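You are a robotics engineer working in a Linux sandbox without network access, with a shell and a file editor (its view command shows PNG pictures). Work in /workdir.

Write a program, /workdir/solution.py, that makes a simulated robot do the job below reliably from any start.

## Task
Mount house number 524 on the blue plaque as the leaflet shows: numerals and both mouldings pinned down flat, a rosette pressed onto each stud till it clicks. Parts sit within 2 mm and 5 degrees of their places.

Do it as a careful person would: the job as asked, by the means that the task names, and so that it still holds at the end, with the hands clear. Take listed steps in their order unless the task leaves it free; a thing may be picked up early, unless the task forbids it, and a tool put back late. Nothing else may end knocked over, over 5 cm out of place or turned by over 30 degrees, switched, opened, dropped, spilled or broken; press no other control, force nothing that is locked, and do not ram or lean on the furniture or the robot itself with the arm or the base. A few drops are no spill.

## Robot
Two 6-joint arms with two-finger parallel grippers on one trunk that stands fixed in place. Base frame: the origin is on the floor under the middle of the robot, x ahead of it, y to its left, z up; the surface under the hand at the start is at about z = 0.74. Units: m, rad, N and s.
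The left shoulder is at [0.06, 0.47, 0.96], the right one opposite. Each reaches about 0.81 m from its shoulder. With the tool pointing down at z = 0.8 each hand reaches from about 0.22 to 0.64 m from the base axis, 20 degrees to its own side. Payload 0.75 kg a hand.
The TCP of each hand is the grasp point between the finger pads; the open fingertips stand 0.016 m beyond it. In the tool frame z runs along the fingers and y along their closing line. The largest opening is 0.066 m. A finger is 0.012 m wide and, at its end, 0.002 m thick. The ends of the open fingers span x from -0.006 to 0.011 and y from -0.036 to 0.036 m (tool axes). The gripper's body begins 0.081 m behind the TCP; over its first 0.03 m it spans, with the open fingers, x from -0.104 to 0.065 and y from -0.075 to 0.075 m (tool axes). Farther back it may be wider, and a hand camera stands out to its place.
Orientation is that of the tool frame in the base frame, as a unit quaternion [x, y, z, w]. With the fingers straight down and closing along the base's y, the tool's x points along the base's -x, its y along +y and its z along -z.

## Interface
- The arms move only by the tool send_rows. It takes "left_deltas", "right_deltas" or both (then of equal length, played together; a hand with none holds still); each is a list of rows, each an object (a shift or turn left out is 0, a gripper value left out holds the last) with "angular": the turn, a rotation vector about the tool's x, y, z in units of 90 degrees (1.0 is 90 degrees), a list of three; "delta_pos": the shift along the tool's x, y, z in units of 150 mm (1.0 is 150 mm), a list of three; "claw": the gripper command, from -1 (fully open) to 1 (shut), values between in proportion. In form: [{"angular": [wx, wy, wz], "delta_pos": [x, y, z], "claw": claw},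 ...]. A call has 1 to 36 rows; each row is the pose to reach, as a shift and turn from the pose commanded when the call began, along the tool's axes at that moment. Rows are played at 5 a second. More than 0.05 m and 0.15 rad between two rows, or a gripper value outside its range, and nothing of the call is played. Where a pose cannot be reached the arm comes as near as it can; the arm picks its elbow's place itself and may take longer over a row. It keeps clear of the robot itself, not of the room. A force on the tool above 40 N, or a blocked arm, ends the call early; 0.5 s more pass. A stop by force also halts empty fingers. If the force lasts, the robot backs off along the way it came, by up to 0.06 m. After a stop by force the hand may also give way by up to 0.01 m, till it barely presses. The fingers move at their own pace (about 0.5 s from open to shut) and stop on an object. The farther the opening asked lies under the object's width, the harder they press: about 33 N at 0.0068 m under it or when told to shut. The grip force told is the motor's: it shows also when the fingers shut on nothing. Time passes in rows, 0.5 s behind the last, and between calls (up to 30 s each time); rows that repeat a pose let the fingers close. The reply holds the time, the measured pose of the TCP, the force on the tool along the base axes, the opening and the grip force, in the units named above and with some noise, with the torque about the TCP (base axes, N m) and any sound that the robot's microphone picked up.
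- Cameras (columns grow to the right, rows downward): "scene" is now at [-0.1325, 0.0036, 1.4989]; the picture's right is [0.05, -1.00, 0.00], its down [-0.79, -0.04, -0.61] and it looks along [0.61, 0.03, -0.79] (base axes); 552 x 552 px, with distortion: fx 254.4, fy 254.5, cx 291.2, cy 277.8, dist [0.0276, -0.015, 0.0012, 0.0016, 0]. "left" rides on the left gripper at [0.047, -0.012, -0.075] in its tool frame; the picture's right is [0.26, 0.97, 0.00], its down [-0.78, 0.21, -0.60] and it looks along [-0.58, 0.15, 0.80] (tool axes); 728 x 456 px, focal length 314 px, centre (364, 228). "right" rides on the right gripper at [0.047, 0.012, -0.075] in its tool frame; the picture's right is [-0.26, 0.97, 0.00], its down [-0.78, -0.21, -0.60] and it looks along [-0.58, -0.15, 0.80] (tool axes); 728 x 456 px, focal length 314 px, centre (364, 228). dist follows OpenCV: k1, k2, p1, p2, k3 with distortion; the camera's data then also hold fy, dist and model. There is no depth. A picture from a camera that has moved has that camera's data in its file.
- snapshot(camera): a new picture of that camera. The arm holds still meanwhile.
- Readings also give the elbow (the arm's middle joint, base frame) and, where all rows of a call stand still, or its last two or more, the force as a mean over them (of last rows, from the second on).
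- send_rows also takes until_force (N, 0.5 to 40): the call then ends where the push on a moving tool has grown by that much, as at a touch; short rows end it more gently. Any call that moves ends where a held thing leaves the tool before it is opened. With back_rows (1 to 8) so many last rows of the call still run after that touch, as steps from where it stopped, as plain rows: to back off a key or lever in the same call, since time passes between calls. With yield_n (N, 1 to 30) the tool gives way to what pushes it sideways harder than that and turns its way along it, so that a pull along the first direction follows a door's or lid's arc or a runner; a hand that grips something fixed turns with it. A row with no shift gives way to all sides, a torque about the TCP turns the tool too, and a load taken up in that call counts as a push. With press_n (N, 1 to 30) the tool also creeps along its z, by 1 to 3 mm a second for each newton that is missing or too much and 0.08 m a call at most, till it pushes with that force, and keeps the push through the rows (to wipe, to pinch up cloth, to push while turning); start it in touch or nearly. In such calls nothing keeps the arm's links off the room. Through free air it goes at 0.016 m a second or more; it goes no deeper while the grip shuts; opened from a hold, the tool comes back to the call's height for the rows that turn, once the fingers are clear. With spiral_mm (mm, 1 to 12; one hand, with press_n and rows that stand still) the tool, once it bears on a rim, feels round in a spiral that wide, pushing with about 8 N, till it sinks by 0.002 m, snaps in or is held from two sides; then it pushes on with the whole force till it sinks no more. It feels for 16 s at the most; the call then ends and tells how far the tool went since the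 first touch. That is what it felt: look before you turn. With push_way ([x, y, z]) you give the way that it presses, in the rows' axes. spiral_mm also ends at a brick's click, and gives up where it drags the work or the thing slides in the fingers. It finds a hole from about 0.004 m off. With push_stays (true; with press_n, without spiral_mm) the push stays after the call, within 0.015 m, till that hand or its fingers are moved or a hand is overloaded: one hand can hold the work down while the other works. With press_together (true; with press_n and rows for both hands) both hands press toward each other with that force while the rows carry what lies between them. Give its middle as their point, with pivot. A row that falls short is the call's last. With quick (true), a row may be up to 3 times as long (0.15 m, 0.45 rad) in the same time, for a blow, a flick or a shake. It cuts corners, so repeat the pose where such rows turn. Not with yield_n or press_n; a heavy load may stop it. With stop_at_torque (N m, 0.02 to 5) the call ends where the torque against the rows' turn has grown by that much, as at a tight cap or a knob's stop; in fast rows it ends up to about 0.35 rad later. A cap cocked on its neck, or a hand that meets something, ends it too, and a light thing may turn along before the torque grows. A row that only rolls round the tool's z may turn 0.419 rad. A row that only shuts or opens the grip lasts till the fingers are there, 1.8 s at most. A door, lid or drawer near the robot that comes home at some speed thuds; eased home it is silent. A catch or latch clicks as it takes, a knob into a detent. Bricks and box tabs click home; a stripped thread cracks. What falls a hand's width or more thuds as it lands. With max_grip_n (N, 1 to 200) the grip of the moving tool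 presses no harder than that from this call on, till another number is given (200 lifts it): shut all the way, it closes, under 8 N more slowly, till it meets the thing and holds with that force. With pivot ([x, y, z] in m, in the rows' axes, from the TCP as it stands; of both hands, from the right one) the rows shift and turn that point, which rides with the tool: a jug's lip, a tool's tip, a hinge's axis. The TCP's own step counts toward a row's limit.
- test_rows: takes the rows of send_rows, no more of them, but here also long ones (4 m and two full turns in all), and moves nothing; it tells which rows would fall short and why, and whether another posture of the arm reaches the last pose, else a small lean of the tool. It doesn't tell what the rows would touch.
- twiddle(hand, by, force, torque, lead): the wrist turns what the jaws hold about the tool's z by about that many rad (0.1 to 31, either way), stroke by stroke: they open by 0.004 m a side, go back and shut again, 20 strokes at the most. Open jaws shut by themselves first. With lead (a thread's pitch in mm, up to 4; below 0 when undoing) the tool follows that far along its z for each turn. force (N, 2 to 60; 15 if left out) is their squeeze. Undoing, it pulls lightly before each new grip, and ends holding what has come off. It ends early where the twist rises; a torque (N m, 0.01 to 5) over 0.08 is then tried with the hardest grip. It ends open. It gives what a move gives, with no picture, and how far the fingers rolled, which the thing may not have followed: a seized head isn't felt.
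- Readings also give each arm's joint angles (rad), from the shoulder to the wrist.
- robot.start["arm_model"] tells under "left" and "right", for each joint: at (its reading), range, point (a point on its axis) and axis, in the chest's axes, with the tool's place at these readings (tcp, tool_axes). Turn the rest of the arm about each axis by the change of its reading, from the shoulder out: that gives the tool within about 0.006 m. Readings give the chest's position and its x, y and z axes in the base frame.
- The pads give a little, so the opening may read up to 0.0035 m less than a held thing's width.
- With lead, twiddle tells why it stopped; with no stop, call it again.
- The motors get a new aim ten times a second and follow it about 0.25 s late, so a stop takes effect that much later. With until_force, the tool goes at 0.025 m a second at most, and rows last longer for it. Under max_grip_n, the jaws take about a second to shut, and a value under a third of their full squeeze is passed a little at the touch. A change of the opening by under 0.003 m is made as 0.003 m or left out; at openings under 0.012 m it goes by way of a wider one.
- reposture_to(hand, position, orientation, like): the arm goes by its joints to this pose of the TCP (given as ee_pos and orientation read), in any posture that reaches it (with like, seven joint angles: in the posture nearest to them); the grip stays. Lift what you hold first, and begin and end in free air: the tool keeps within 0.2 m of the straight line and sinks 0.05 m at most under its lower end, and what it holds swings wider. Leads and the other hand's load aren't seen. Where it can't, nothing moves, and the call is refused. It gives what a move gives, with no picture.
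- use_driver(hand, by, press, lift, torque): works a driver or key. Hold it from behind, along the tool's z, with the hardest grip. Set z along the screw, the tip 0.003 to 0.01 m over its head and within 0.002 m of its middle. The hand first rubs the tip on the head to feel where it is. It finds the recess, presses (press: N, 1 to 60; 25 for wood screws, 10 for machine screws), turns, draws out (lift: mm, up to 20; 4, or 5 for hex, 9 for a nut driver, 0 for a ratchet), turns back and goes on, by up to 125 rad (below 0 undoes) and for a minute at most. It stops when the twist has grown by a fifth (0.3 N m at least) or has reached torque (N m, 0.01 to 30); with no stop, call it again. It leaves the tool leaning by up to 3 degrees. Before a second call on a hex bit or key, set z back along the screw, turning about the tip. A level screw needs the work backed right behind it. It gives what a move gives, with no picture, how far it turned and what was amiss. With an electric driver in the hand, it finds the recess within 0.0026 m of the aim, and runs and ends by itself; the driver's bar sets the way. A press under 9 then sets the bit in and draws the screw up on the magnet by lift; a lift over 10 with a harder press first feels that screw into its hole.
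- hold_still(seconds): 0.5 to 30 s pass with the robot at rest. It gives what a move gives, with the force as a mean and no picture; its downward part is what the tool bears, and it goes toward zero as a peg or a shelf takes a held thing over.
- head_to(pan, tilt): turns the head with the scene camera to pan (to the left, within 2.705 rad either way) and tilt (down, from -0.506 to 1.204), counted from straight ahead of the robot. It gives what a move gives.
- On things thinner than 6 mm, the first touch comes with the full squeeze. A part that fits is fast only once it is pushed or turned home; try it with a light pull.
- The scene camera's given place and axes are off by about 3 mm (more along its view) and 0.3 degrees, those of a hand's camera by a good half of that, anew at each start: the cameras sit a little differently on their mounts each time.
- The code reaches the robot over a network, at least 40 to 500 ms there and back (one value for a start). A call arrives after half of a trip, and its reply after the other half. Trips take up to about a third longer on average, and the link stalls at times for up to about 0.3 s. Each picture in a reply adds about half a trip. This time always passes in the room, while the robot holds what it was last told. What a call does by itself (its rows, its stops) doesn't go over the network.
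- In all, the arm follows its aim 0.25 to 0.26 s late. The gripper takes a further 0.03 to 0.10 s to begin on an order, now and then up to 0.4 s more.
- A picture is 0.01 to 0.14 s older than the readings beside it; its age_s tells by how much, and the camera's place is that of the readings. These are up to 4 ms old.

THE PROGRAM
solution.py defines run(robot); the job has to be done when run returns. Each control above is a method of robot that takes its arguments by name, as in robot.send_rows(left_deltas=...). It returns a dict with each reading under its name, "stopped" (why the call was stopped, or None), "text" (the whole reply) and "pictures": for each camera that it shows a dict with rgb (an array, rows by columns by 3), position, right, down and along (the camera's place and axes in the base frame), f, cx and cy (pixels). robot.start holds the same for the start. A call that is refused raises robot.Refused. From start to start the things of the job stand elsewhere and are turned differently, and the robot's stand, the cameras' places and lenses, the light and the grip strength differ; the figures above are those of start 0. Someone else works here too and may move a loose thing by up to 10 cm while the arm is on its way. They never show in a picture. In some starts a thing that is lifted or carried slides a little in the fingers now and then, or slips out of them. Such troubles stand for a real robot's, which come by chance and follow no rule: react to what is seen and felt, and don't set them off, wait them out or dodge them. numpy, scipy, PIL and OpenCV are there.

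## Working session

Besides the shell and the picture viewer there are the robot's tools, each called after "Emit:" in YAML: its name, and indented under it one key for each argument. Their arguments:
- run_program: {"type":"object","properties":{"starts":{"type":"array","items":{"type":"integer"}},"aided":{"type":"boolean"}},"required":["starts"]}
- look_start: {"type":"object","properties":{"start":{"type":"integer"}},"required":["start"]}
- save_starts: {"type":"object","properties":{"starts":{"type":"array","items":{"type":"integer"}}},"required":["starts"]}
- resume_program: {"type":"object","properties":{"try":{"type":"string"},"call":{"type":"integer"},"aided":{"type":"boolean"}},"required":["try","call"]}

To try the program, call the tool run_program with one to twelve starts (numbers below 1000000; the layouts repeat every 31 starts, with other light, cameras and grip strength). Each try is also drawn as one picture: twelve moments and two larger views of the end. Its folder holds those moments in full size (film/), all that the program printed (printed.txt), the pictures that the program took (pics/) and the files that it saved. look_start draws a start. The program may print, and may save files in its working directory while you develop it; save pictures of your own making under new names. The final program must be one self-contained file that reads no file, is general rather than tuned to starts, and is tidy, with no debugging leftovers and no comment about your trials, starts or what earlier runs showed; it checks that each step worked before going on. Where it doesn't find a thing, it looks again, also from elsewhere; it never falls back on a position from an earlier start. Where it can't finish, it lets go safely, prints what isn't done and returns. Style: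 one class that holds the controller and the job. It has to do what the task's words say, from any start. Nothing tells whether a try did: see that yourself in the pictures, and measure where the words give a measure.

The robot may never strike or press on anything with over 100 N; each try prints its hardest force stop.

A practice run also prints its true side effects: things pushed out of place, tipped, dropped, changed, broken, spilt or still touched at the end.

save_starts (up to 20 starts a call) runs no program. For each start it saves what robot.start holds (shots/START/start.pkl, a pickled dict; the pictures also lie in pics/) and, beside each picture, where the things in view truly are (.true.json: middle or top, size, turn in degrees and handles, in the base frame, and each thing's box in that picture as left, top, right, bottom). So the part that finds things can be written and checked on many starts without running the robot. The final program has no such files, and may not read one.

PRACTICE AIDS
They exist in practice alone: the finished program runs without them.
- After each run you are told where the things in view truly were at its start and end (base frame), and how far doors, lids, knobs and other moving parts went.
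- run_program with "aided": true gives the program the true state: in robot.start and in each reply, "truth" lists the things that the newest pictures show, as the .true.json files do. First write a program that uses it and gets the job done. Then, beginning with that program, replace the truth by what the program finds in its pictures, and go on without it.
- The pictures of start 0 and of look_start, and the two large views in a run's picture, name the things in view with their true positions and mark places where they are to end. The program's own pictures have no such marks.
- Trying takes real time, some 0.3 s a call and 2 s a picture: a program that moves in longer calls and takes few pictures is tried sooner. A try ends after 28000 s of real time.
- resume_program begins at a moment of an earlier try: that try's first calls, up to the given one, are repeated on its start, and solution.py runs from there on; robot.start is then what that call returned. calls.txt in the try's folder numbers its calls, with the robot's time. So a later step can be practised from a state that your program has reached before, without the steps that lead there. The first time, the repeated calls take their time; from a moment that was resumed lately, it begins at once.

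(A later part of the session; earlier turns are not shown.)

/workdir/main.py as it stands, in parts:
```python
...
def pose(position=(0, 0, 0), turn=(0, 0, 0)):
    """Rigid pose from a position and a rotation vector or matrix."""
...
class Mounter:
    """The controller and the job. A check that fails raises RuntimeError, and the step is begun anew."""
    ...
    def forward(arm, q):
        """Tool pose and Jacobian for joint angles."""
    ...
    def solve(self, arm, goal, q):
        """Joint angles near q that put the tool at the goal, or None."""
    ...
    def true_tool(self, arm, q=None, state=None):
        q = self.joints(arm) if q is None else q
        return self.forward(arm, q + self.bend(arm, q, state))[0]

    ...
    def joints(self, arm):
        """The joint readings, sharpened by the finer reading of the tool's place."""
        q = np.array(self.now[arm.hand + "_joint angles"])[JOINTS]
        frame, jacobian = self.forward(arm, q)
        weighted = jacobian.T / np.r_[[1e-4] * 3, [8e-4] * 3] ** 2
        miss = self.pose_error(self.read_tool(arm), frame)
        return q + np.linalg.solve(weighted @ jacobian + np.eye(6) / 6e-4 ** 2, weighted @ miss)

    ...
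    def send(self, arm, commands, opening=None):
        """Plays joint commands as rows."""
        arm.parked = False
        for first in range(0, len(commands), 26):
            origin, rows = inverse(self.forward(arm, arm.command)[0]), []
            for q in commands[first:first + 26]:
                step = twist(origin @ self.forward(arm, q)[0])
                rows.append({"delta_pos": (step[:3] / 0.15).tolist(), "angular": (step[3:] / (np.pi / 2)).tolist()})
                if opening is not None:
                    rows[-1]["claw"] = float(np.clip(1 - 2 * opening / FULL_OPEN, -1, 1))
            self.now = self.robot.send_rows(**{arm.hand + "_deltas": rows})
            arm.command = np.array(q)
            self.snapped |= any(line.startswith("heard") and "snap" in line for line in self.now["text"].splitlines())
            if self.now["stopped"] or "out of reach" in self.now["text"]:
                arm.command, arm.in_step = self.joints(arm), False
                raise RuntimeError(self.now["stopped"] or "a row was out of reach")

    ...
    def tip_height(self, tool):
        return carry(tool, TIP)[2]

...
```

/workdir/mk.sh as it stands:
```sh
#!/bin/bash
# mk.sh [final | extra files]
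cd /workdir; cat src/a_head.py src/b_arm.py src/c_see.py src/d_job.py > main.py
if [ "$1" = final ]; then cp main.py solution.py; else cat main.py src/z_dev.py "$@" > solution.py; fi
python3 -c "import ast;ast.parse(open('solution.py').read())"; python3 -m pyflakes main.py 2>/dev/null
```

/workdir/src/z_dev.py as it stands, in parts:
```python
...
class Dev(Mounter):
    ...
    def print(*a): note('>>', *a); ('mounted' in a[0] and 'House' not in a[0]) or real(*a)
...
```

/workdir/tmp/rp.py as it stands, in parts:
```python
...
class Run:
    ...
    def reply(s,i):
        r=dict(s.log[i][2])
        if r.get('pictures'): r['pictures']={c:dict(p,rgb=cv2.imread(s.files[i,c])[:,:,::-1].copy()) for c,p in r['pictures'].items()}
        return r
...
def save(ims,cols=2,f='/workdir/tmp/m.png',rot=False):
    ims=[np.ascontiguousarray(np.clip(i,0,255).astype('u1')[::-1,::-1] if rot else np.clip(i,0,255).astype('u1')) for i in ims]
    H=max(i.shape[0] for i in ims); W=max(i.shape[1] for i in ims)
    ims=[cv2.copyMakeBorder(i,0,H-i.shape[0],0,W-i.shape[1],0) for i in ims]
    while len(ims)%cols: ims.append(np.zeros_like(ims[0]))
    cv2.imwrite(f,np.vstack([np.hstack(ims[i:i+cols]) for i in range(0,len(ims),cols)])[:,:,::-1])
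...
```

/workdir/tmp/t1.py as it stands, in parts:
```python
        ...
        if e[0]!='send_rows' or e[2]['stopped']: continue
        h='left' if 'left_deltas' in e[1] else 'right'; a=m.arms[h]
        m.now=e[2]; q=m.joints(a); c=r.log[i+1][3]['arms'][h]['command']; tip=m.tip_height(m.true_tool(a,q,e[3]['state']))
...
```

```bash
cd /workdir && cat src/z_dev.py && cat tmp/ed.py && cat tmp/rp.py && ls runs | tail -20
```

```text
# ---- development harness
import pickle, traceback, sys, time
np.set_printoptions(suppress=True, linewidth=220, legacy='1.25')
class Proxy:
    def __init__(s, robot):
        s.r = robot; s.start = robot.start; s.Refused = robot.Refused; s.log = [('start', {}, s.strip(robot.start), None)]; s.m = None; s.truth = robot.start.get('truth')
    def strip(s, r):
        r = dict(r)
        if r.get('pictures'): r['pictures'] = {c: {k: v for k, v in p.items() if k != 'rgb'} for c, p in r['pictures'].items()}
        return r
    def __getattr__(s, name):
        def call(**kw):
            m = s.m
            st = m and dict(state=m.state.copy(), spread=m.spread.copy(), done=[x.done for x in m.steps], trays=dict(m.trays), step=getattr(m, 'cur', None),
                            arms={h: dict(command=a.command.copy(), play=a.play.copy(), load=a.load and {k: v for k, v in vars(a.load).items() if k != 'part'}) for h, a in m.arms.items()})
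            r = getattr(s.r, name)(**kw)
            if r.get('truth'): s.truth = r['truth']
            s.log.append((name, kw, s.strip(r), st))
            ex = [l for l in r.get('text', '').split('\n') if l.startswith(('heard', 'stopped'))]
            if ex: note('!!', ex)
            return r
        return call
LOG = []; P = None
def note(*a): LOG.append(f'{len(P.log) - 1:4d} ' + ' '.join(str(x) for x in a))
def mm(T): return np.r_[twist(T)[:3] / MM, twist(T)[3:] / DEG].round(1)
def brief(f): return f and f'sup {f.support:.2f} n {f.count} sides {f.sides} {mm(f.frame)}'
class Dev(Mounter):
    def mount(m, step):
        m.cur = m.steps.index(step); note('=====', step.name, 't', m.now['t']); return super().mount(step)
    def survey(m):
        f = super().survey(); note('survey', mm(f)[[0, 1, 5]], {h: mm(t)[[0, 1, 5]] for h, t in m.trays.items()}); return f
    def measure_plaque(m, v):
        f = super().measure_plaque(v); note('  plaque', v.arm.hand[0], f and f'rings {f.rings} sup {f.support:.2f} n {f.count} d {mm(inverse(f.guess) @ f.seen)} at {mm(f.frame)[[0, 1, 5]]}'); return f
    def spot(m, *a):
        f = super().spot(*a); note('  spot', brief(f)); return f
    def refine(m, view, part, frame, spread, *a):
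        f = super().refine(view, part, frame, spread, *a)
        if sys._getframe(1).f_code.co_name in ('pick', 'inspect'): note('  refine', sys._getframe(1).f_code.co_name, brief(f), 'd', mm(inverse(frame) @ f.frame))
        m.lastfit = f; return f
    def drag(m, arm, stud, shift):
        note('drag', arm.hand, stud[:2], shift[:2].round(3), 'expect', mm(m.dragged(m.plaque()[None], stud[None], shift[None])[0])[[0, 1, 5]]); super().drag(arm, stud, shift)
    def choose_grip(m, arm, step, lying):
        g = super().choose_grip(arm, step, lying); note('grip lean', round(np.arccos(-g[2, 2]) / DEG), 'strain', m.strain(arm, lying @ g).round(2), m.placing_strain(step, m.plaque()[None], g[None]).min().round(2)); m.g = g; return g
    def check_load(m, v):
        super().check_load(v); l = v.arm.load; note('  load', f'sup {m.lastfit.support:.2f} {m.lastfit.sides}', mm(pose(-TIP) @ l.held @ m.g @ pose(TIP)), 'gap', m.gap(v.arm))
    def creep(m, arm, goal, learn=.5):
        super().creep(arm, goal, learn); T = m.true_tool(arm)
        if arm.load and getattr(m, 'seat', None) is not None: note('    creep aim', mm(inverse(m.plaque() @ m.seat) @ goal @ arm.load.held)[:3], 'at', mm(inverse(m.plaque() @ m.seat) @ T @ arm.load.held), 'F', m.push(arm))
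        else: note('    creep err', ((carry(T, TIP) - carry(goal, TIP)) / MM).round(1), 'F', m.push(arm))
    def engage(m, arm, seat):
        m.seat = seat
        try: super().engage(arm, seat)
        finally: m.seat = None
    def wiggle(m, arm, seat, *a):
        super().wiggle(arm, seat, *a); note('    wiggle at', mm(inverse(m.plaque() @ seat) @ m.true_tool(arm) @ arm.load.held), 'F', m.push(arm))
    def press(m, *a):
        h = super().press(*a); note('press', round(h / MM, 1)); return h
    def follow(m, arm, path, **k):
        super().follow(arm, path, **k)
        if k.get('force', 0) > 6: note('    bear', k['force'], 'F', m.now[arm.hand + '_contact_force'], 'at', mm(inverse(m.plaque() @ m.steps[m.cur].seat) @ m.true_tool(arm) @ (arm.load.held if arm.load else pose(TIP)))[:3])
    def measure_standing(m, v):
        super().measure_standing(v); note('  standing', f'sup {m.lastfit.support:.2f} {m.lastfit.sides}', mm(pose(-TIP) @ v.arm.load.held @ m.g @ pose(TIP)))
    def recover(m, step): note('recover'); super().recover(step)
def run(robot):
    global P, print
    P = Proxy(robot); m = globals().get('Ex', Dev)(P); P.m = m; real = print
    def print(*a): note('>>', *a); ('mounted' in a[0] and 'House' not in a[0]) or real(*a)
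    try: m.work()
    except Exception: real(traceback.format_exc()); note(traceback.format_exc())
    open('notes.txt', 'w').write('\n'.join(LOG) + '\n'); pickle.dump(P.log, open('log.pkl', 'wb'))
def sub(f,a,b,n=1):
    f='/workdir/src/'+{'a':'a_head','b':'b_arm','c':'c_see','d':'d_job','z':'z_dev'}[f]+'.py'
    s=open(f).read(); assert s.count(a)>=1,(f,a); assert n==0 or s.count(a)==n,(f,a,s.count(a)); open(f,'w').write(s.replace(a,b))
def func(f,name,new):
    """replace a method (or add new text in its place)"""
    import re
    f='/workdir/src/'+{'a':'a_head','b':'b_arm','c':'c_see','d':'d_job','z':'z_dev'}[f]+'.py'
    s=open(f).read(); m=re.search(r'(    @staticmethod\n)?    def '+name+r'\(.*?(?=\n    (def |@|# ---)|\n\ndef |\Z)',s,re.S); assert m,name
    open(f,'w').write(s[:m.start()]+(new.strip('\n')+'\n' if new.strip() else '')+s[m.end()+(0 if new.strip() else 1):])
"""offline access to a run: log, pictures, views"""
import sys, glob, pickle, json, time, os
sys.path.insert(0,'/workdir')
from main import *
np.set_printoptions(suppress=True,linewidth=200,legacy='1.25')
def mm(T): return np.r_[twist(T)[:3] / MM, twist(T)[3:] / DEG].round(2)
class Run:
    def __init__(s,n,start="*"):
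        s.dir=glob.glob(f'/workdir/runs/{n:03d}_start{start}')[0]; s.log=pickle.load(open(s.dir+'/log.pkl','rb'))
        s.files={}
        fs=sorted(glob.glob(s.dir+'/pics/*.png'),key=lambda f:int(os.path.basename(f).split('_')[0])); per={c:[f for f in fs if f.endswith(c+'.png')] for c in('left','right','scene')}
        for i,e in enumerate(s.log):
            for c in (e[2].get('pictures') or {}):
                s.files[i,c]=per[c].pop(0)
    def reply(s,i):
        r=dict(s.log[i][2])
        if r.get('pictures'): r['pictures']={c:dict(p,rgb=cv2.imread(s.files[i,c])[:,:,::-1].copy()) for c,p in r['pictures'].items()}
        return r
    def mounter(s,cls=Mounter):
        m=cls(SimpleNamespace(start=s.reply(0)))
        for a in m.arms.values(): m.calibrate_mount(a)
        return m
    def restore(s,m,i):
        st=s.log[i][3]; m.state=st['state'].copy(); m.spread=st['spread'].copy(); m.trays=dict(st['trays'])
        for x,d in zip(m.steps,st['done']): x.done=d
        for h,a in m.arms.items():
            a.command=st['arms'][h]['command']; l=st['arms'][h]['load']
            a.load=l and SimpleNamespace(part=m.steps[st['step']].part,**l)
    def view(s,m,i,restore=True):
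        j=i
        while 'left_ee_pos' not in s.log[j][2]: j-=1
        if restore: s.restore(m,i)
        m.now=s.log[j][2]; (c,p),=s.reply(i)['pictures'].items()
        return m.make_view(c,p)
    def snaps(s): return [i for i,e in enumerate(s.log) if e[0]=='snapshot']
def canvas(view,k=1): return cv2.resize(view.rgb.astype('u1'),None,fx=k,fy=k,interpolation=cv2.INTER_CUBIC)
def draw(m,view,seen,sh,im=None,col=(255,0,0),k=1):
    if im is None: im=canvas(view,k)
    P,u,n=m.silhouette(view,seen,sh)
    for a,b in zip(u,n):
        if np.abs(a).max()<2000:
            a=(a+.5)*k-.5; cv2.line(im,tuple((a*16).astype(int)),tuple(((a+b*3)*16).astype(int)),col,1,shift=4)
    return im
def dots(im,u,col=(0,255,0),k=1,r=2):
    for a in u:
        if np.abs(a).max()<2000: cv2.circle(im,tuple((((a+.5)*k-.5)*16).astype(int)),r*16,col,1,shift=4)
    return im
def crop(view,u,h=40,k=5):
    """enlarged crop and a function that maps pixels into it"""
    u=np.round(u).astype(int); M=np.array([[k,0,-(u[0]-h)*k+(k-1)/2],[0,k,-(u[1]-h)*k+(k-1)/2]],float)
    return cv2.warpAffine(view.rgb.astype('u1'),M,(2*h*k,2*h*k),flags=cv2.INTER_CUBIC),lambda p:p@M[:,:2].T+M[:,2]
def save(ims,cols=2,f='/workdir/tmp/m.png',rot=False):
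    ims=[np.ascontiguousarray(np.clip(i,0,255).astype('u1')[::-1,::-1] if rot else np.clip(i,0,255).astype('u1')) for i in ims]
    H=max(i.shape[0] for i in ims); W=max(i.shape[1] for i in ims)
    ims=[cv2.copyMakeBorder(i,0,H-i.shape[0],0,W-i.shape[1],0) for i in ims]
    while len(ims)%cols: ims.append(np.zeros_like(ims[0]))
    cv2.imwrite(f,np.vstack([np.hstack(ims[i:i+cols]) for i in range(0,len(ims),cols)])[:,:,::-1])
def scatter(x,y,c=None,title='',xl=None,yl=None,W=380,H=260,xt=None):
    im=np.full((H,W,3),255,'u1'); xl=xl or (x.min()-1e-9,x.max()+1e-9); yl=yl or (y.min()-1e-9,y.max()+1e-9)
    X=lambda v:int(30+(v-xl[0])/(xl[1]-xl[0])*(W-40)); Y=lambda v:int(H-18-(v-yl[0])/(yl[1]-yl[0])*(H-36))
    def ticks(l):
        s=10**np.floor(np.log10((l[1]-l[0])/4)); s*=[1,2,5,10][np.searchsorted([1.5,3.5,7.5],(l[1]-l[0])/5/s)]; return [(t,f'{t:g}') for t in np.round(np.arange(np.ceil(l[0]/s),l[1]/s+.01)*s,6)]
    for t,s in xt or ticks(xl): cv2.line(im,(X(t),18),(X(t),H-18),(215,)*3); cv2.putText(im,s,(X(t)-8,H-5),0,.35,(0,0,0))
    for t,s in ticks(yl): cv2.line(im,(30,Y(t)),(W-10,Y(t)),(215,)*3); cv2.putText(im,s,(0,Y(t)+4),0,.35,(0,0,0))
    c=np.zeros(len(x)) if c is None else (c-np.min(c))/max(np.ptp(c),1e-9)
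    for a,b,k in zip(x,y,c): cv2.circle(im,(X(a),Y(b)),2,(int(255*k),60,int(255*(1-k))),-1)
    cv2.putText(im,title,(40,12),0,.45,(0,0,0)); return im
008_start0
009_start0
010_start1
011_start0
012_start1
013_start1
014_start1
015_start2
016_start2
017_start6
018_start10
019_start10
020_start10
021_start20
022_start10
023_start0
023_start1
023_start10
024_start0
025_start0
```

```bash
cd /workdir && awk '/===== upper left rosette/{f=1} f' runs/023_start0/notes.txt | cut -c1-170 | head -120
```

```text
 208 ===== upper left rosette t 365.6
 210   spot sup 1.00 n 90 sides [33 33 24 24] [ 492.6 -419.8  754.4   -0.     0.    21.9]
 210 grip lean 0 strain 0.0 0.01
 213   refine pick sup 0.94 n 85 sides [24 33 28 24] [ 493.1 -420.3  755.9   -0.     0.    22. ] d [ 0.3 -0.6  1.4 -0.   0.   0.1]
 216   refine pick sup 0.90 n 81 sides [24 31 29 19] [ 492.9 -420.4  756.6   -0.1    0.    22.1] d [-0.2  0.   0.7 -0.  -0.   0.1]
 220   load sup 0.94 [15 18 11 12] [-0.5  0.2 -0.5 -0.  -0.3 -0. ] gap 0.0185
 222   load sup 0.98 [16 18 11 12] [-0.3  0.3 -1.3 -0.  -0.   0. ] gap 0.0185
 222   plaque r rings 0 sup 0.80 n 248 d [ 0.4 -1.2  0.3 -0.  -0.  -0.1] at [309.1  30.9 101.2]
 224     creep aim [-0.  -0.  10.5] at [ 0.4  0.3  9.3 -0.  -0.2 -0.1] F 3.6
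 225   load sup 0.91 [18 14 11 12] [-0.1  0.3 -1.4 -0.  -0.4  0. ] gap 0.0185
 225   plaque r rings 0 sup 0.88 n 250 d [-0.1 -0.2 -0.6  0.   0.1 -0.1] at [308.7  30.3 101.1]
 226     creep aim [-0.   0.   4.5] at [-0.1  0.4  4.7  0.2 -0.   0.1] F 1.1
 227     creep aim [-0.  0.  1.] at [-0.6  0.1  2.2  0.1  0.   0.2] F 7.2
 228 !! ['heard: snap']
 228     bear 12 F [-0.5, -0.2, 16.8] at [-0.8  0.5  0.6]
 233   plaque r rings 0 sup 0.89 n 731 d [-0.1  0.1 -0.1 -0.1  0.1  0. ] at [308.5  30.2 101.2]
 233   refine inspect sup 0.94 n 85 sides [30 31 24 24] [ 290.4 -116.5  771.1    0.     0.   101.2] d [-0.5  0.1  0.2  0.   0.   0. ]
 233 >> upper left rosette: mounted
 233 ===== upper right rosette t 403.4
 235   spot sup 1.00 n 90 sides [33 33 24 24] [ 607.1 -402.6  755.     0.    -0.    21.8]
 235 drag right [-0.14  -0.046] [-0.   -0.17] expect [ 334.5 -128.2   90.1]
 238   plaque r rings 0 sup 0.90 n 161 d [-0.1  0.1  0.9  0.1 -0.1 -0. ] at [308.3  30.2 101.1]
 240     creep err [ 0.4 -0.5  1.1] F 6.4
 248   plaque r rings 0 sup 0.91 n 650 d [  4.6 -10.9  -0.4   0.   -0.   -4.6] at [ 341.4 -112.6   85.6]
 248 grip lean 0 strain 0.01 0.08
 251   refine pick sup 0.97 n 87 sides [24 30 33 24] [ 606.5 -402.8  755.5    0.    -0.    21.9] d [-0.7  0.   0.5  0.   0.   0. ]
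 254   refine pick sup 0.96 n 86 sides [24 32 30 24] [ 606.8 -403.2  754.9    0.    -0.    21.9] d [ 0.1 -0.5 -0.6  0.   0.   0.1]
 258   load sup 0.89 [15 16 11 11] [-0.2  0.1 -0.9 -0.  -0.3  0. ] gap 0.0185
 260   load sup 0.94 [16 18 12 11] [ 0.2  0.3 -0.8 -0.  -0.3 -0. ] gap 0.0187
 260   plaque r rings 0 sup 0.88 n 208 d [-0.4  0.7 -0.2 -0.  -0.  -0.1] at [ 340.1 -113.    85.6]
 262     creep aim [ 0.   0.  10.5] at [-1.2  0.2 10.8  0.1  0.2 -0.1] F 3.4
 263   load sup 0.98 [17 18 12 12] [ 0.3  0.4 -1.  -0.   0.1  0. ] gap 0.0187
 263   plaque r rings 0 sup 0.90 n 180 d [-0.4  0.2 -0.5 -0.  -0.  -0.1] at [ 340.1 -113.4   85.5]
 264     creep aim [-0.  -0.   4.5] at [-0.1  0.   4.1  0.1  0.2  0. ] F 3.3
 265     creep aim [-0. -0.  1.] at [-0.2 -0.2  2.3  0.   0.   0.1] F 7.0
 266 !! ['heard: snap']
 266     bear 12 F [-2.6, -5.7, 19.8] at [-0.7 -0.   0.8]
 271   plaque r rings 0 sup 0.88 n 414 d [ 0.5 -0.3 -0.2  0.  -0.   0. ] at [ 340.5 -112.9   85.6]
 271   refine inspect sup 0.97 n 91 sides [34 30 33 25] [305.4  30.  771.4  -0.   -0.   85.6] d [-0.1 -0.1  0.5 -0.   0.  -0. ]
 271 >> upper right rosette: mounted
 271 ===== lower left rosette t 472.8
 273   spot sup 0.94 n 82 sides [25 33 24 23] [ 549.2 -411.6  753.8   -0.     0.    21.8]
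 273 grip lean 0 strain 0.0 0.59
 276   refine pick sup 0.96 n 86 sides [24 20 33 29] [ 549.  -411.9  756.1   -0.     0.    21.7] d [-0.4 -0.2  2.3  0.  -0.  -0. ]
 279   refine pick sup 0.97 n 87 sides [23 22 33 31] [ 548.8 -411.9  756.8    0.1   -0.    21.6] d [-0.2  0.   0.7  0.1 -0.  -0.1]
 283   load sup 1.00 [23 24 12 11] [ 0.   0.2 -1.1 -0.   0.  -0. ] gap 0.0187
 285   load sup 0.94 [21 23 12  8] [ 0.   0.2 -1.   0.  -0.1 -0. ] gap 0.0187
 285   plaque r rings 0 sup 0.86 n 226 d [ 0.3 -1.1  1.4  0.  -0.2  0.1] at [ 341.5 -112.8   85.7]
 287     creep aim [ 0.  -0.  10.5] at [ 0.7  0.1 12.1 -0.1 -0.1  0.1] F 4.8
 288   load sup 0.94 [20 24 12 11] [ 0.3  0.3 -1.6 -0.   0.1 -0. ] gap 0.0187
 288   plaque r rings 0 sup 0.86 n 112 d [ 0.1 -0.1  0.3  0.  -0.1 -0.2] at [ 341.  -113.4   85.5]
 289     creep aim [ 0.  -0.   4.5] at [-0.4 -0.4  4.4  0.1  0.  -0.1] F 4.7
 290     creep aim [ 0. -0.  1.] at [-0.5 -0.3  1.9  0.   0.1 -0. ] F 7.8
 291 !! ['heard: snap']
 291     bear 12 F [0.6, 1.4, 16.3] at [-0.5  0.4  0.3]
 296   plaque r rings 0 sup 0.87 n 310 d [ 0.1  0.1  0.1  0.1 -0.1  0.1] at [ 340.8 -113.4   85.7]
 296   refine inspect sup 0.95 n 90 sides [31 32 30 29] [ 375.6 -256.7  771.1   -0.     0.    85.7] d [-0.2  0.6  0.2  0.   0.  -0. ]
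 296 >> lower left rosette: mounted
 296 ===== lower right rosette t 510.3
 298   spot sup 1.00 n 92 sides [23 24 33 34] [ 663.8 -394.2  754.7   -0.    -0.     0. ]
 298 grip lean 16 strain 0.89 0.64
 301   refine pick sup 0.93 n 84 sides [21 24 28 33] [ 663.  -394.9  756.4    0.    -0.1   -0.1] d [-0.8 -0.6  1.6  0.  -0.  -0.1]
 304   refine pick sup 0.99 n 92 sides [27 24 33 32] [ 662.8 -394.7  756.4   -0.    -0.1   -0.1] d [-0.2  0.2  0.  -0.   0.  -0. ]
 308   load sup 1.00 [20 24 12 14] [ 0.3  0.1  1.   0.   1.  -0. ] gap 0.0187
 310   load sup 0.94 [17 24 12 14] [ 0.3  0.1  1.1 -0.   0.8 -0. ] gap 0.0187
 310   plaque r rings 0 sup 0.95 n 73 d [-0.3  0.1 -0.1  0.   0.  -0.1] at [ 340.9 -113.9   85.6]
 312     creep aim [ 0.  -0.  10.5] at [0.6 0.9 9.3 0.2 0.1 0.1] F 2.8
 313   load sup 0.94 [17 24 12 13] [ 0.5  0.2  0.5 -0.   0.1  0. ] gap 0.0187
 313   plaque r None
 314     creep aim [ 0.  -0.   4.5] at [-0.6  0.1  5.9  0.1 -0.1 -0.2] F 2.0
 315     creep aim [ 0. -0.  1.] at [-0.4 -0.2  3.7 -0.1  0.  -0.1] F 5.9
 316 !! ['heard: snap']
 316     bear 12 F [6.6, 8.2, 17.8] at [-0.7  0.5  0.5]
 321   plaque r rings 0 sup 0.89 n 242 d [ 0.3  0.5  0.3 -0.   0.1  0.1] at [ 340.5 -113.4   85.7]
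 321   refine inspect sup 0.92 n 85 sides [29 30 29 30] [397.2  22.3 771.3  -0.   -0.   85.7] d [-0.5 -0.3  0.4 -0.   0.  -0. ]
 321 >> lower right rosette: mounted
 321 recover
 322 recover
 324 >> House number 524 is mounted.
```

```bash
cd /workdir && awk '/===== upper left rosette/{f=1} f' runs/023_start10/notes.txt | cut -c1-170 | head -150
```

```text
 194 ===== upper left rosette t 370.0
 196   spot sup 1.00 n 90 sides [33 33 24 24] [ 471.9 -369.   755.    -0.    -0.    21.9]
 196 grip lean 8 strain 0.27 0.46
 199   refine pick sup 1.00 n 90 sides [33 33 24 24] [ 471.9 -368.7  756.2   -0.    -0.1   21.8] d [ 0.1  0.3  1.2 -0.  -0.  -0. ]
 202   refine pick sup 0.99 n 89 sides [33 32 24 24] [ 471.8 -368.6  756.1   -0.    -0.    21.8] d [-0.1  0.1 -0.2  0.   0.  -0.1]
 206   load sup 0.90 [ 8 11 24 23] [ 0.1  0.2 -1.5 -0.  -0.   0. ] gap 0.0187
 208   load sup 0.96 [10 12 24 22] [ 0.   0.1 -1.  -0.  -0.8  0. ] gap 0.0187
 208   plaque r rings 0 sup 0.80 n 70 d [ 0.2 -0.3  0.6 -0.  -0.  -0.3] at [407.4 -71.9 177.5]
 210     creep aim [ 0.   0.  10.5] at [-0.4 -0.2 10.5 -0.1  0.1 -0.3] F 3.3
 211   load sup 1.00 [12 12 24 28] [ 0.4  0.3 -1.9 -0.  -0.2  0. ] gap 0.0187
 211   plaque r rings 0 sup 0.87 n 54 d [0.1 0.1 0.1 0.  0.  0.1] at [407.2 -72.3 177.7]
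 212     creep aim [-0.  -0.   4.5] at [-0.2 -1.   6.7  0.   0.1 -0. ] F 3.0
 213     creep aim [-0. -0.  1.] at [-0.3 -2.2  4.9 -0.5  0.1  0. ] F 6.3
 214 !! ['heard: snap']
 214     bear 12 F [1.9, 1.1, 16.0] at [-0.6 -0.3 -0.2]
 219   plaque r rings 0 sup 0.77 n 227 d [-0.9 -0.1 -0.2  0.   0.   0.2] at [408.1 -72.1 177.9]
 219   refine inspect sup 1.00 n 91 sides [24 25 33 35] [ 546.1 -123.7  771.    -0.     0.   177.8] d [ 0.   0.4  0.1  0.   0.  -0. ]
 219 >> upper left rosette: mounted
 219 ===== upper right rosette t 411.7
 221   spot sup 1.00 n 93 sides [24 33 33 34] [ 587.3 -358.   755.4   -0.    -0.    -0. ]
 221 grip lean 0 strain 0.0 0.06
 224   refine pick sup 0.99 n 89 sides [24 23 33 32] [ 586.5 -358.5  755.8   -0.     0.     0.1] d [-0.8 -0.5  0.5  0.   0.   0.1]
 227   refine pick sup 0.93 n 84 sides [24 22 29 31] [ 586.6 -358.6  756.8    0.     0.     0.1] d [ 0.  -0.1  1.   0.  -0.   0. ]
 231   load sup 0.92 [22 22 12 10] [ 0.5  0.1  0.4 -0.   0.2 -0. ] gap 0.0189
 233   load sup 0.98 [22 24 11 12] [ 0.8  0.1 -0.5 -0.   0.2  0. ] gap 0.0189
 233   plaque r rings 0 sup 0.62 n 97 d [-0.1 -0.8  0.5 -0.1  0.  -0.1] at [408.1 -71.3 177.8]
 235     creep aim [-0.   0.  10.5] at [ 0.5 -0.3 11.2  0.1  0.1 -0.1] F 3.2
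 236   load sup 0.98 [23 23 12 12] [ 0.9  0.1 -0.6 -0.  -0.1 -0. ] gap 0.0189
 236   plaque r rings 0 sup 0.69 n 86 d [ 0.1  0.4  0.3 -0.   0.  -0.1] at [407.7 -72.2 177.7]
 237     creep aim [-0.   0.   4.5] at [ 0.9 -0.3  5.3  0.1 -0.3  0. ] F 4.0
 238     creep aim [-0.  0.  1.] at [ 0.8  0.7  2.5 -0.1 -0.3  0.1] F 6.0
 239 !! ['heard: snap']
 239     bear 12 F [0.6, -1.6, 14.5] at [ 0.4 -0.5  0.4]
 244   plaque r rings 0 sup 0.81 n 401 d [-0.3 -0.3 -0.3  0.   0.   0. ] at [408.1 -71.7 177.7]
 244   refine inspect sup 0.82 n 61 sides [15 24 30 10] [ 266.4 -111.9  771.     0.    -0.   177.7] d [-0.1 -0.1  0.1  0.  -0.   0. ]
 244 >> upper right rosette: mounted
 244 ===== lower left rosette t 451.0
 246   spot sup 1.00 n 47 sides [23 12 24  0] [ 529.1 -363.7  755.2   -0.    -0.    21.8]
 246 grip lean 24 strain 1.48 1.92
 249   refine pick sup 0.98 n 91 sides [34 33 24 26] [ 528.9 -362.8  757.1   -0.    -0.    21.8] d [ 0.1  1.   1.9 -0.  -0.  -0. ]
 252   refine pick sup 0.98 n 89 sides [34 31 24 20] [ 528.7 -363.   756.7   -0.1   -0.    21.7] d [-0.2 -0.1 -0.4 -0.   0.  -0.1]
 256   load sup 0.98 [13 14 19 14] [-0.   0.   0.  -0.   1.3  0. ] gap 0.0189
 258   load sup 0.98 [13 15 19 14] [ 0.   0.   0.1 -0.   0.9  0. ] gap 0.0189
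 258   plaque r rings 0 sup 0.98 n 94 d [-0.5  0.  -0.1 -0.  -0.  -0.1] at [408.6 -71.7 177.6]
 260     creep aim [ 0.   0.  10.5] at [ 0.5  1.1  9.2  0.2 -0.1  0.3] F 2.2
 261   load sup 0.96 [12 12 19 13] [ 0.2  0.1 -0.4  0.  -0.3 -0. ] gap 0.0189
 261   plaque r None
 262     creep aim [-0.  -0.   4.5] at [-0.9 -0.3  5.3 -0.2 -0.   0. ] F 1.8
 263     creep aim [-0. -0.  1.] at [ 0.1  0.8  3.3 -0.1 -0.1 -0.2] F 3.0
 264     bear 12 F [6.6, 7.2, 16.0] at [ 1.1  0.3 -1.3]
 265     bear 18 F [2.0, 1.3, 28.6] at [ 1.1  0.3 -1.5]
 266 !! ['stopped in row 3 (right hand): the force on the tool passed its limit at 45 N (the readings are from after the stop); the commanded pose is now the measured one
 266 >> lower left rosette: stopped in row 3 (right hand): the force on the tool passed its limit at 45 N (the readings are from after the stop); the commanded pose is no
 266 recover
 271   load sup 0.98 [12 13 17 14] [-1.3  0.1 -1.  -0.   1.   0. ] gap 0.0189
 271   plaque r rings 0 sup 0.99 n 99 d [-0.1 -0.6 -0.2 -0.  -0.   0. ] at [408.6 -71.  177.6]
 273     creep aim [-0.   0.  10.5] at [-0.3  0.   8.2  0.2  0.2  0. ] F 2.0
 274   load sup 0.93 [12 14 17 12] [-1.   0.1 -1.8  0.  -0.8 -0. ] gap 0.0189
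 274   plaque r None
 275     creep aim [-0.  -0.   4.5] at [-0.2 -0.6  7.1 -0.1 -0.2 -0. ] F 1.5
 276     creep aim [-0. -0.  1.] at [ 2.9 -1.4  6.1 -0.5 -0.5 -0.1] F 3.5
 278   load sup 0.80 [11 14 15  9] [-1.1  0.1 -1.7  0.  -0.3 -0. ] gap 0.0189
 278   plaque r rings 0 sup 0.93 n 51 d [-0.1  0.  -0.1 -0.  -0.  -0. ] at [408.8 -71.  177.6]
 279     creep aim [-0.   0.  10.5] at [-0.3  0.1 11.7  0.  -0.2  0. ] F 3.4
 280   load sup 0.87 [10 14 17 10] [-1.1  0.1 -1.7  0.  -0.2 -0. ] gap 0.0189
 280   plaque r None
 281     creep aim [-0.  -0.   4.5] at [ 1.7 -1.9  6.7 -0.5 -0.4 -0.2] F 2.3
 282     creep aim [-0. -0.  1.] at [-0.1  0.2  1.8  0.   0.1  0.1] F 4.9
 283     bear 12 F [-6.9, -6.8, 17.9] at [0.2 0.1 0.7]
 284     bear 18 F [8.0, 8.7, 29.9] at [-0.1  0.1  0.4]
 285 !! ['stopped in row 3 (right hand): the force on the tool passed its limit at 46 N (the readings are from after the stop); the commanded pose is now the measured one
 285 >> lower left rosette: stopped in row 3 (right hand): the force on the tool passed its limit at 46 N (the readings are from after the stop); the commanded pose is no
 285 recover
 290   load sup 0.87 [ 8 12 18 13] [-1.3  0.  -0.5 -0.   1.2  0. ] gap 0.0189
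 290   plaque r rings 0 sup 0.99 n 96 d [-0.3 -0.5  0.   0.  -0.   0. ] at [409.2 -70.5 177.6]
 292     creep aim [-0.  -0.  10.5] at [ 0.5 -0.4 11.8 -0.2 -0.2 -0.1] F 3.3
 293   load sup 0.80 [ 8 14 18  7] [-1.   0.1 -1.5 -0.  -0.2 -0. ] gap 0.0189
 293   plaque r None
 294     creep aim [ 0.  -0.   4.5] at [-1.2 -0.   4.4 -0.   0.1  0.1] F 2.6
 295     creep aim [ 0. -0.  1.] at [ 0.9 -1.4  4.4  0.   0.1 -0.1] F 6.1
 296     bear 12 F [-7.4, -7.1, 17.6] at [-0.4 -0.6  0.3]
 297     bear 18 F [-5.0, -5.3, 28.9] at [-0.4 -0.6  0.1]
 298 !! ['stopped in row 3 (right hand): the force on the tool passed its limit at 41 N (the readings are from after the stop); the commanded pose is now the measured one
 298 >> lower left rosette: stopped in row 3 (right hand): the force on the tool passed its limit at 41 N (the readings are from after the stop); the commanded pose is no
 298 recover
 303   load sup 0.89 [ 8 12 18 13] [-1.4 -0.1 -0.8  0.   1.8  0. ] gap 0.0191
 303   plaque r rings 0 sup 0.97 n 93 d [-0.9 -0.5  0.   0.  -0.   0.1] at [410.1 -70.  177.7]
 305     creep aim [ 0.  -0.  10.5] at [ 2.2 -2.1 15.2 -0.5 -0.4  0. ] F 3.5
 306   load sup 0.84 [ 7 11 17 13] [-1.5 -0.1 -0.8  0.   1.7 -0. ] gap 0.0191
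 306   plaque r rings 0 sup 0.89 n 54 d [-0.2 -0.1  0.1 -0.   0.   0. ] at [410.3 -69.8 177.7]
 307     creep aim [ 0.  -0.   4.5] at [-1.  -0.5  4.  -0.1 -0.2 -0.2] F 2.3
 308     creep aim [ 0. -0.  1.] at [-0.8 -0.1  3.2 -0.  -0.  -0.1] F 3.6
 309     bear 12 F [-1.1, -1.1, 14.5] at [0.8 1.  0.2]
 310     bear 18 F [1.6, 1.6, 28.9] at [ 0.4  0.8 -0.2]
 311     bear 23 F [5.9, 6.1, 37.2] at [ 0.5  0.6 -0.3]
 312 !! ['stopped in row 3 (right hand): the force on the tool passed its limit at 42 N (the readings are from after the stop); the commanded pose is now the measured one
 312 >> lower left rosette: stopped in row 3 (right hand): the force on the tool passed its limit at 42 N (the readings are from after the stop); the commanded pose is no
 312 recover
 317   load sup 0.96 [12 12 17 13] [-1.5  0.1 -1.8 -0.   0.1  0. ] gap 0.0191
 317   plaque r rings 0 sup 0.99 n 97 d [ 0.6  0.2  0.1  0.  -0.  -0.1] at [409.6 -70.  177.6]
 319     creep aim [-0.   0.  10.5] at [ 0.3  1.1 10.7  0.   0.2 -0.1] F 3.4
 320   load sup 0.84 [10 13 17  8] [-1.4  0.1 -1.9 -0.   0.1  0. ] gap 0.0191
 320   plaque r None
 321     creep aim [-0.  -0.   4.5] at [ 0.8 -0.5  6.4 -0.3 -0.2 -0.1] F 3.6
 322     creep aim [-0. -0.  1.] at [-0.   0.3  1.7  0.   0.1 -0.1] F 3.1
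 323     bear 12 F [8.8, 8.7, 19.7] at [ 0.  -0.   0.8]
 324     bear 18 F [4.7, 5.2, 31.1] at [-0.1 -0.   0.6]
 325 !! ['stopped in row 3 (right hand): the force on the tool passed its limit at 47 N (the readings are from after the stop); the commanded pose is now the measured one
 325 >> lower left rosette: stopped in row 3 (right hand): the force on the tool passed its limit at 47 N (the readings are from after the stop); the commanded pose is no
 325 recover
 330   load sup 0.93 [12 11 17 12] [-1.5  0.1 -1.7 -0.   0.1  0. ] gap 0.0191
 330   plaque r rings 0 sup 0.98 n 95 d [-0.4 -0.5 -0.1  0.  -0.   0.2] at [410.1 -69.5 177.8]
 332     creep aim [ 0.  -0.  10.5] at [ 0.5 -0.5 11.7 -0.  -0.   0.1] F 3.0
 333   load sup 0.98 [12 13 17 14] [-1.5  0.  -1.5 -0.   0.6  0. ] gap 0.0191
 333   plaque r None
 334     creep aim [ 0.  -0.   4.5] at [ 1.  -1.3  4.7 -0.2 -0.2  0.2] F 2.6
 335     creep aim [ 0. -0.  1.] at [ 1.  -1.8  4.  -0.5 -0.2  0.2] F 5.5
 336     bear 12 F [8.1, 9.2, 18.2] at [-0.8 -0.5  0.9]
 337     bear 18 F [-3.3, -3.3, 30.0] at [-1.  -0.6  0.6]
 338     bear 23 F [-1.7, -1.1, 39.4] at [-1.  -0.6  0.4]
 339 !! ['stopped in row 1 (right hand): the force on the tool passed its limit at 40 N (the readings are from after the stop); the commanded pose is now the measured one
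 339 >> lower left rosette: stopped in row 1 (right hand): the force on the tool passed its limit at 40 N (the readings are from after the stop); the commanded pose is no
 339 recover
 344   load sup 0.85 [ 8 11 18 13] [-2.3 -0.3 -0.3 -0.   3.2  0. ] gap 0.0191
 344   plaque r rings 0 sup 0.97 n 94 d [-0.6 -0.  -0.1  0.  -0.   0. ] at [410.7 -69.5 177.8]
 346     creep aim [-0.  -0.  10.5] at [ 0.5 -2.  13.6 -0.5 -0.3  0. ] F 3.7
 347   load sup 0.83 [ 8 11 16 14] [-2.2 -0.2 -0.3 -0.   2.7  0. ] gap 0.0191
 347   plaque r rings 0 sup 0.86 n 50 d [-0. -0. -0. -0. -0.  0.] at [410.7 -69.4 177.8]
 348     creep aim [ 0.  -0.   4.5] at [-0.7  0.8  5.1  0.1  0.1 -0.1] F 3.2
 349     creep aim [ 0. -0.  1.] at [ 0.2 -0.3  3.3 -0.  -0.1 -0.1] F 3.8
 350     bear 12 F [6.2, 6.0, 14.7] at [-0.7 -0.2  0.4]
 351     bear 18 F [-1.9, -1.3, 30.0] at [-0.8 -0.2  0.2]
 352 !! ['stopped in row 3 (right hand): the force on the tool passed its limit at 48 N (the readings are from after the stop); the commanded pose is now the measured one
 352 >> lower left rosette: stopped in row 3 (right hand): the force on the tool passed its limit at 48 N (the readings are from after the stop); the commanded pose is no
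 352 recover
 357   load sup 0.85 [ 8 11 18 12] [-2.  -0.  -1.6 -0.   0.6  0. ] gap 0.0191
 357   plaque r rings 0 sup 0.98 n 96 d [ 0.2  0.1  0.   0.  -0.   0. ] at [410.6 -69.5 177.8]
 359     creep aim [-0.  -0.  10.5] at [ 0.2 -1.1 10.8 -0.1  0.1 -0.1] F 3.5
 360   load sup 0.85 [ 9 13 18 10] [-1.8  0.  -2.5 -0.  -0.3 -0. ] gap 0.0191
 360   plaque r None
 361     creep aim [-0.  -0.   4.5] at [-1.3  0.7  4.4  0.1  0.1 -0. ] F 3.8
 362     creep aim [-0. -0.  1.] at [-0.   0.6  2.   0.  -0.1 -0.1] F 4.2
 363     bear 12 F [0.1, 0.1, 19.4] at [ 0.5 -0.1  1.5]
 364     bear 18 F [-6.4, -6.8, 29.9] at [ 0.4 -0.1  1.3]
 365 !! ['stopped in row 3 (right hand): the force on the tool passed its limit at 48 N (the readings are from after the stop); the commanded pose is now the measured one
 365 >> lower left rosette: stopped in row 3 (right hand): the force on the tool passed its limit at 48 N (the readings are from after the stop); the commanded pose is no
 365 recover
 371   load sup 0.84 [ 7 11 18 12] [-2.  -0.1 -1.5  0.   0.9 -0. ] gap 0.0191
 371   plaque r rings 0 sup 0.98 n 94 d [-0.4 -0.5  0.1  0.   0.   0. ] at [411.  -69.  177.9]
 373     creep aim [-0.   0.  10.5] at [ 1.9 -1.  13.5 -0.3 -0.4  0.2] F 2.9
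```

```bash
cd /workdir && ./mk.sh && cat > tmp/band.py <<'EOF'
from rp import *
rows=[]
for n,s in ((22,10),(23,0),(23,1),(23,10)):
    R=Run(n,s); m=Mounter(SimpleNamespace(start=R.reply(0)))
    for i,e in enumerate(R.log[:-1]):
        if e[0]!='send_rows' or e[2]['stopped']: continue
        h='left' if 'left_deltas' in e[1] else 'right'; a=m.arms[h]
        st=e[3]; c0=st['arms'][h]['command']; c1=R.log[i+1][3]['arms'][h]['command']
        j=i-1
        while 'left_ee_pos' not in R.log[j][2]: j-=1
        m.now=R.log[j][2]; q0=m.joints(a); m.now=e[2]; q1=m.joints(a)
        m.state=st['state']; z=m.tip_height(m.true_tool(a))
        if z<0.79: continue
        rs=e[1][h+'_deltas']
        if len(rs)<4: continue
        T0=m.forward(a,c0)[0]
        def q_of(r): return m.solve(a,T0@pose(np.array(r['delta_pos'])*.15,np.array(r['angular'])*np.pi/2),c1)
        qa=q_of(rs[-4])
        if qa is None: continue
        d=c1-qa; J=m.forward(a,q1)[1][2]
        rows.append(np.r_[s,h=='right',bool(st['arms'][h]['load']),q1-c1,d,J,q1-q0,q1])
D=np.array(rows); np.save('/workdir/tmp/D2.npy',D); print(D.shape)
for j in range(6):
    for hand in (0,1):
        k=(np.abs(D[:,9+j])>.003)&(np.sign(D[:,9+j])==np.sign(D[:,21+j]))&(np.abs(D[:,21+j])>.004)&(D[:,1]==hand)&(np.abs(D[:,3+j])<.07)
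        X=np.c_[np.ones(k.sum()),-np.sign(D[k,9+j]),-D[k,15+j]] if j in(1,2,3) else np.c_[np.ones(k.sum()),-np.sign(D[k,9+j])]
        y=D[k,3+j]*1e3; b=np.linalg.lstsq(X,y,rcond=None)[0]
        print(j,hand,k.sum(),b.round(1),'res',(y-X@b).std().round(1),'mean lever',D[k,15+j].mean().round(2),D[k,15+j].std().round(2),[ (int(s),(y-X@b)[D[k,0]==s].mean().round(1)) for s in (0,1,10)])
EOF
cd tmp && python3 band.py
```

```text
python3.13: can't open file '/workdir/tmp/band.py': [Errno 2] No such file or directory
```

```bash
cd /workdir && ./mk.sh; cat > tmp/band.py <<'EOF'
from rp import *
rows=[]
for n,s in ((22,10),(23,0),(23,1),(23,10)):
    R=Run(n,s); m=Mounter(SimpleNamespace(start=R.reply(0)))
    for i,e in enumerate(R.log[:-1]):
        if e[0]!='send_rows' or e[2]['stopped']: continue
        h='left' if 'left_deltas' in e[1] else 'right'; a=m.arms[h]
        st=e[3]; c0=st['arms'][h]['command']; c1=R.log[i+1][3]['arms'][h]['command']
        j=i-1
        while 'left_ee_pos' not in R.log[j][2]: j-=1
        m.now=R.log[j][2]; q0=m.joints(a); m.now=e[2]; q1=m.joints(a)
        m.state=st['state']; z=m.tip_height(m.true_tool(a))
        if z<0.79: continue
        rs=e[1][h+'_deltas']
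        if len(rs)<4: continue
        T0=m.forward(a,c0)[0]
        def q_of(r): return m.solve(a,T0@pose(np.array(r['delta_pos'])*.15,np.array(r['angular'])*np.pi/2),c1)
        qa=q_of(rs[-4])
        if qa is None: continue
        d=c1-qa; J=m.forward(a,q1)[1][2]
        rows.append(np.r_[s,h=='right',bool(st['arms'][h]['load']),q1-c1,d,J,q1-q0,q1])
D=np.array(rows); np.save('/workdir/tmp/D2.npy',D); print(D.shape)
for j in range(6):
    for hand in (0,1):
        k=(np.abs(D[:,9+j])>.003)&(np.sign(D[:,9+j])==np.sign(D[:,21+j]))&(np.abs(D[:,21+j])>.004)&(D[:,1]==hand)&(np.abs(D[:,3+j])<.07)
        X=np.c_[np.ones(k.sum()),-np.sign(D[k,9+j]),-D[k,15+j]] if j in(1,2,3) else np.c_[np.ones(k.sum()),-np.sign(D[k,9+j])]
        y=D[k,3+j]*1e3; b=np.linalg.lstsq(X,y,rcond=None)[0]
        print(j,hand,k.sum(),b.round(1),'res',(y-X@b).std().round(1),'mean lever',D[k,15+j].mean().round(2),D[k,15+j].std().round(2),[ (int(s),(y-X@b)[D[k,0]==s].mean().round(1)) for s in (0,1,10)])
EOF
cd tmp && python3 band.py
```

```text
(410, 33)
0 0 88 [0.6 1.2] res 2.4 mean lever 0.0 0.0 [(0, 0.1), (1, 0.2), (10, -0.1)]
0 1 155 [0.4 0.8] res 2.6 mean lever 0.0 0.0 [(0, 0.5), (1, -0.7), (10, 0.4)]
1 0 125 [ 1.3 15.2 37.1] res 3.4 mean lever -0.49 0.07 [(0, -0.2), (1, 0.0), (10, 0.1)]
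1 1 232 [-70.   17.5 160.7] res 21.1 mean lever -0.5 0.08 [(0, 8.9), (1, -8.9), (10, 5.1)]
2 0 106 [-9.6  7.8 67.8] res 6.2 mean lever -0.28 0.02 [(0, -0.8), (1, -0.1), (10, 0.4)]
2 1 208 [-12.7   8.   54.7] res 9.6 mean lever -0.29 0.03 [(0, 4.8), (1, -6.3), (10, 2.6)]
3 0 15 [-1.1  0.3 55. ] res 1.9 mean lever 0.02 0.03 [(0, 0.7), (1, -0.5), (10, 2.5)]
3 1 80 [ 1.2  2.4 23.5] res 3.3 mean lever -0.01 0.02 [(0, -1.7), (1, 2.5), (10, -0.8)]
4 0 120 [0.7 4.3] res 5.3 mean lever -0.01 0.01 [(0, 0.2), (1, -1.8), (10, 0.8)]
4 1 224 [1.3 3.3] res 4.6 mean lever -0.02 0.02 [(0, -1.5), (1, 0.6), (10, 0.2)]
5 0 96 [0.8 2.2] res 3.5 mean lever -0.0 0.0 [(0, -0.2), (1, 0.6), (10, -0.3)]
5 1 182 [-0.3  2.6] res 4.7 mean lever 0.0 0.0 [(0, 1.6), (1, -1.7), (10, 0.7)]
```

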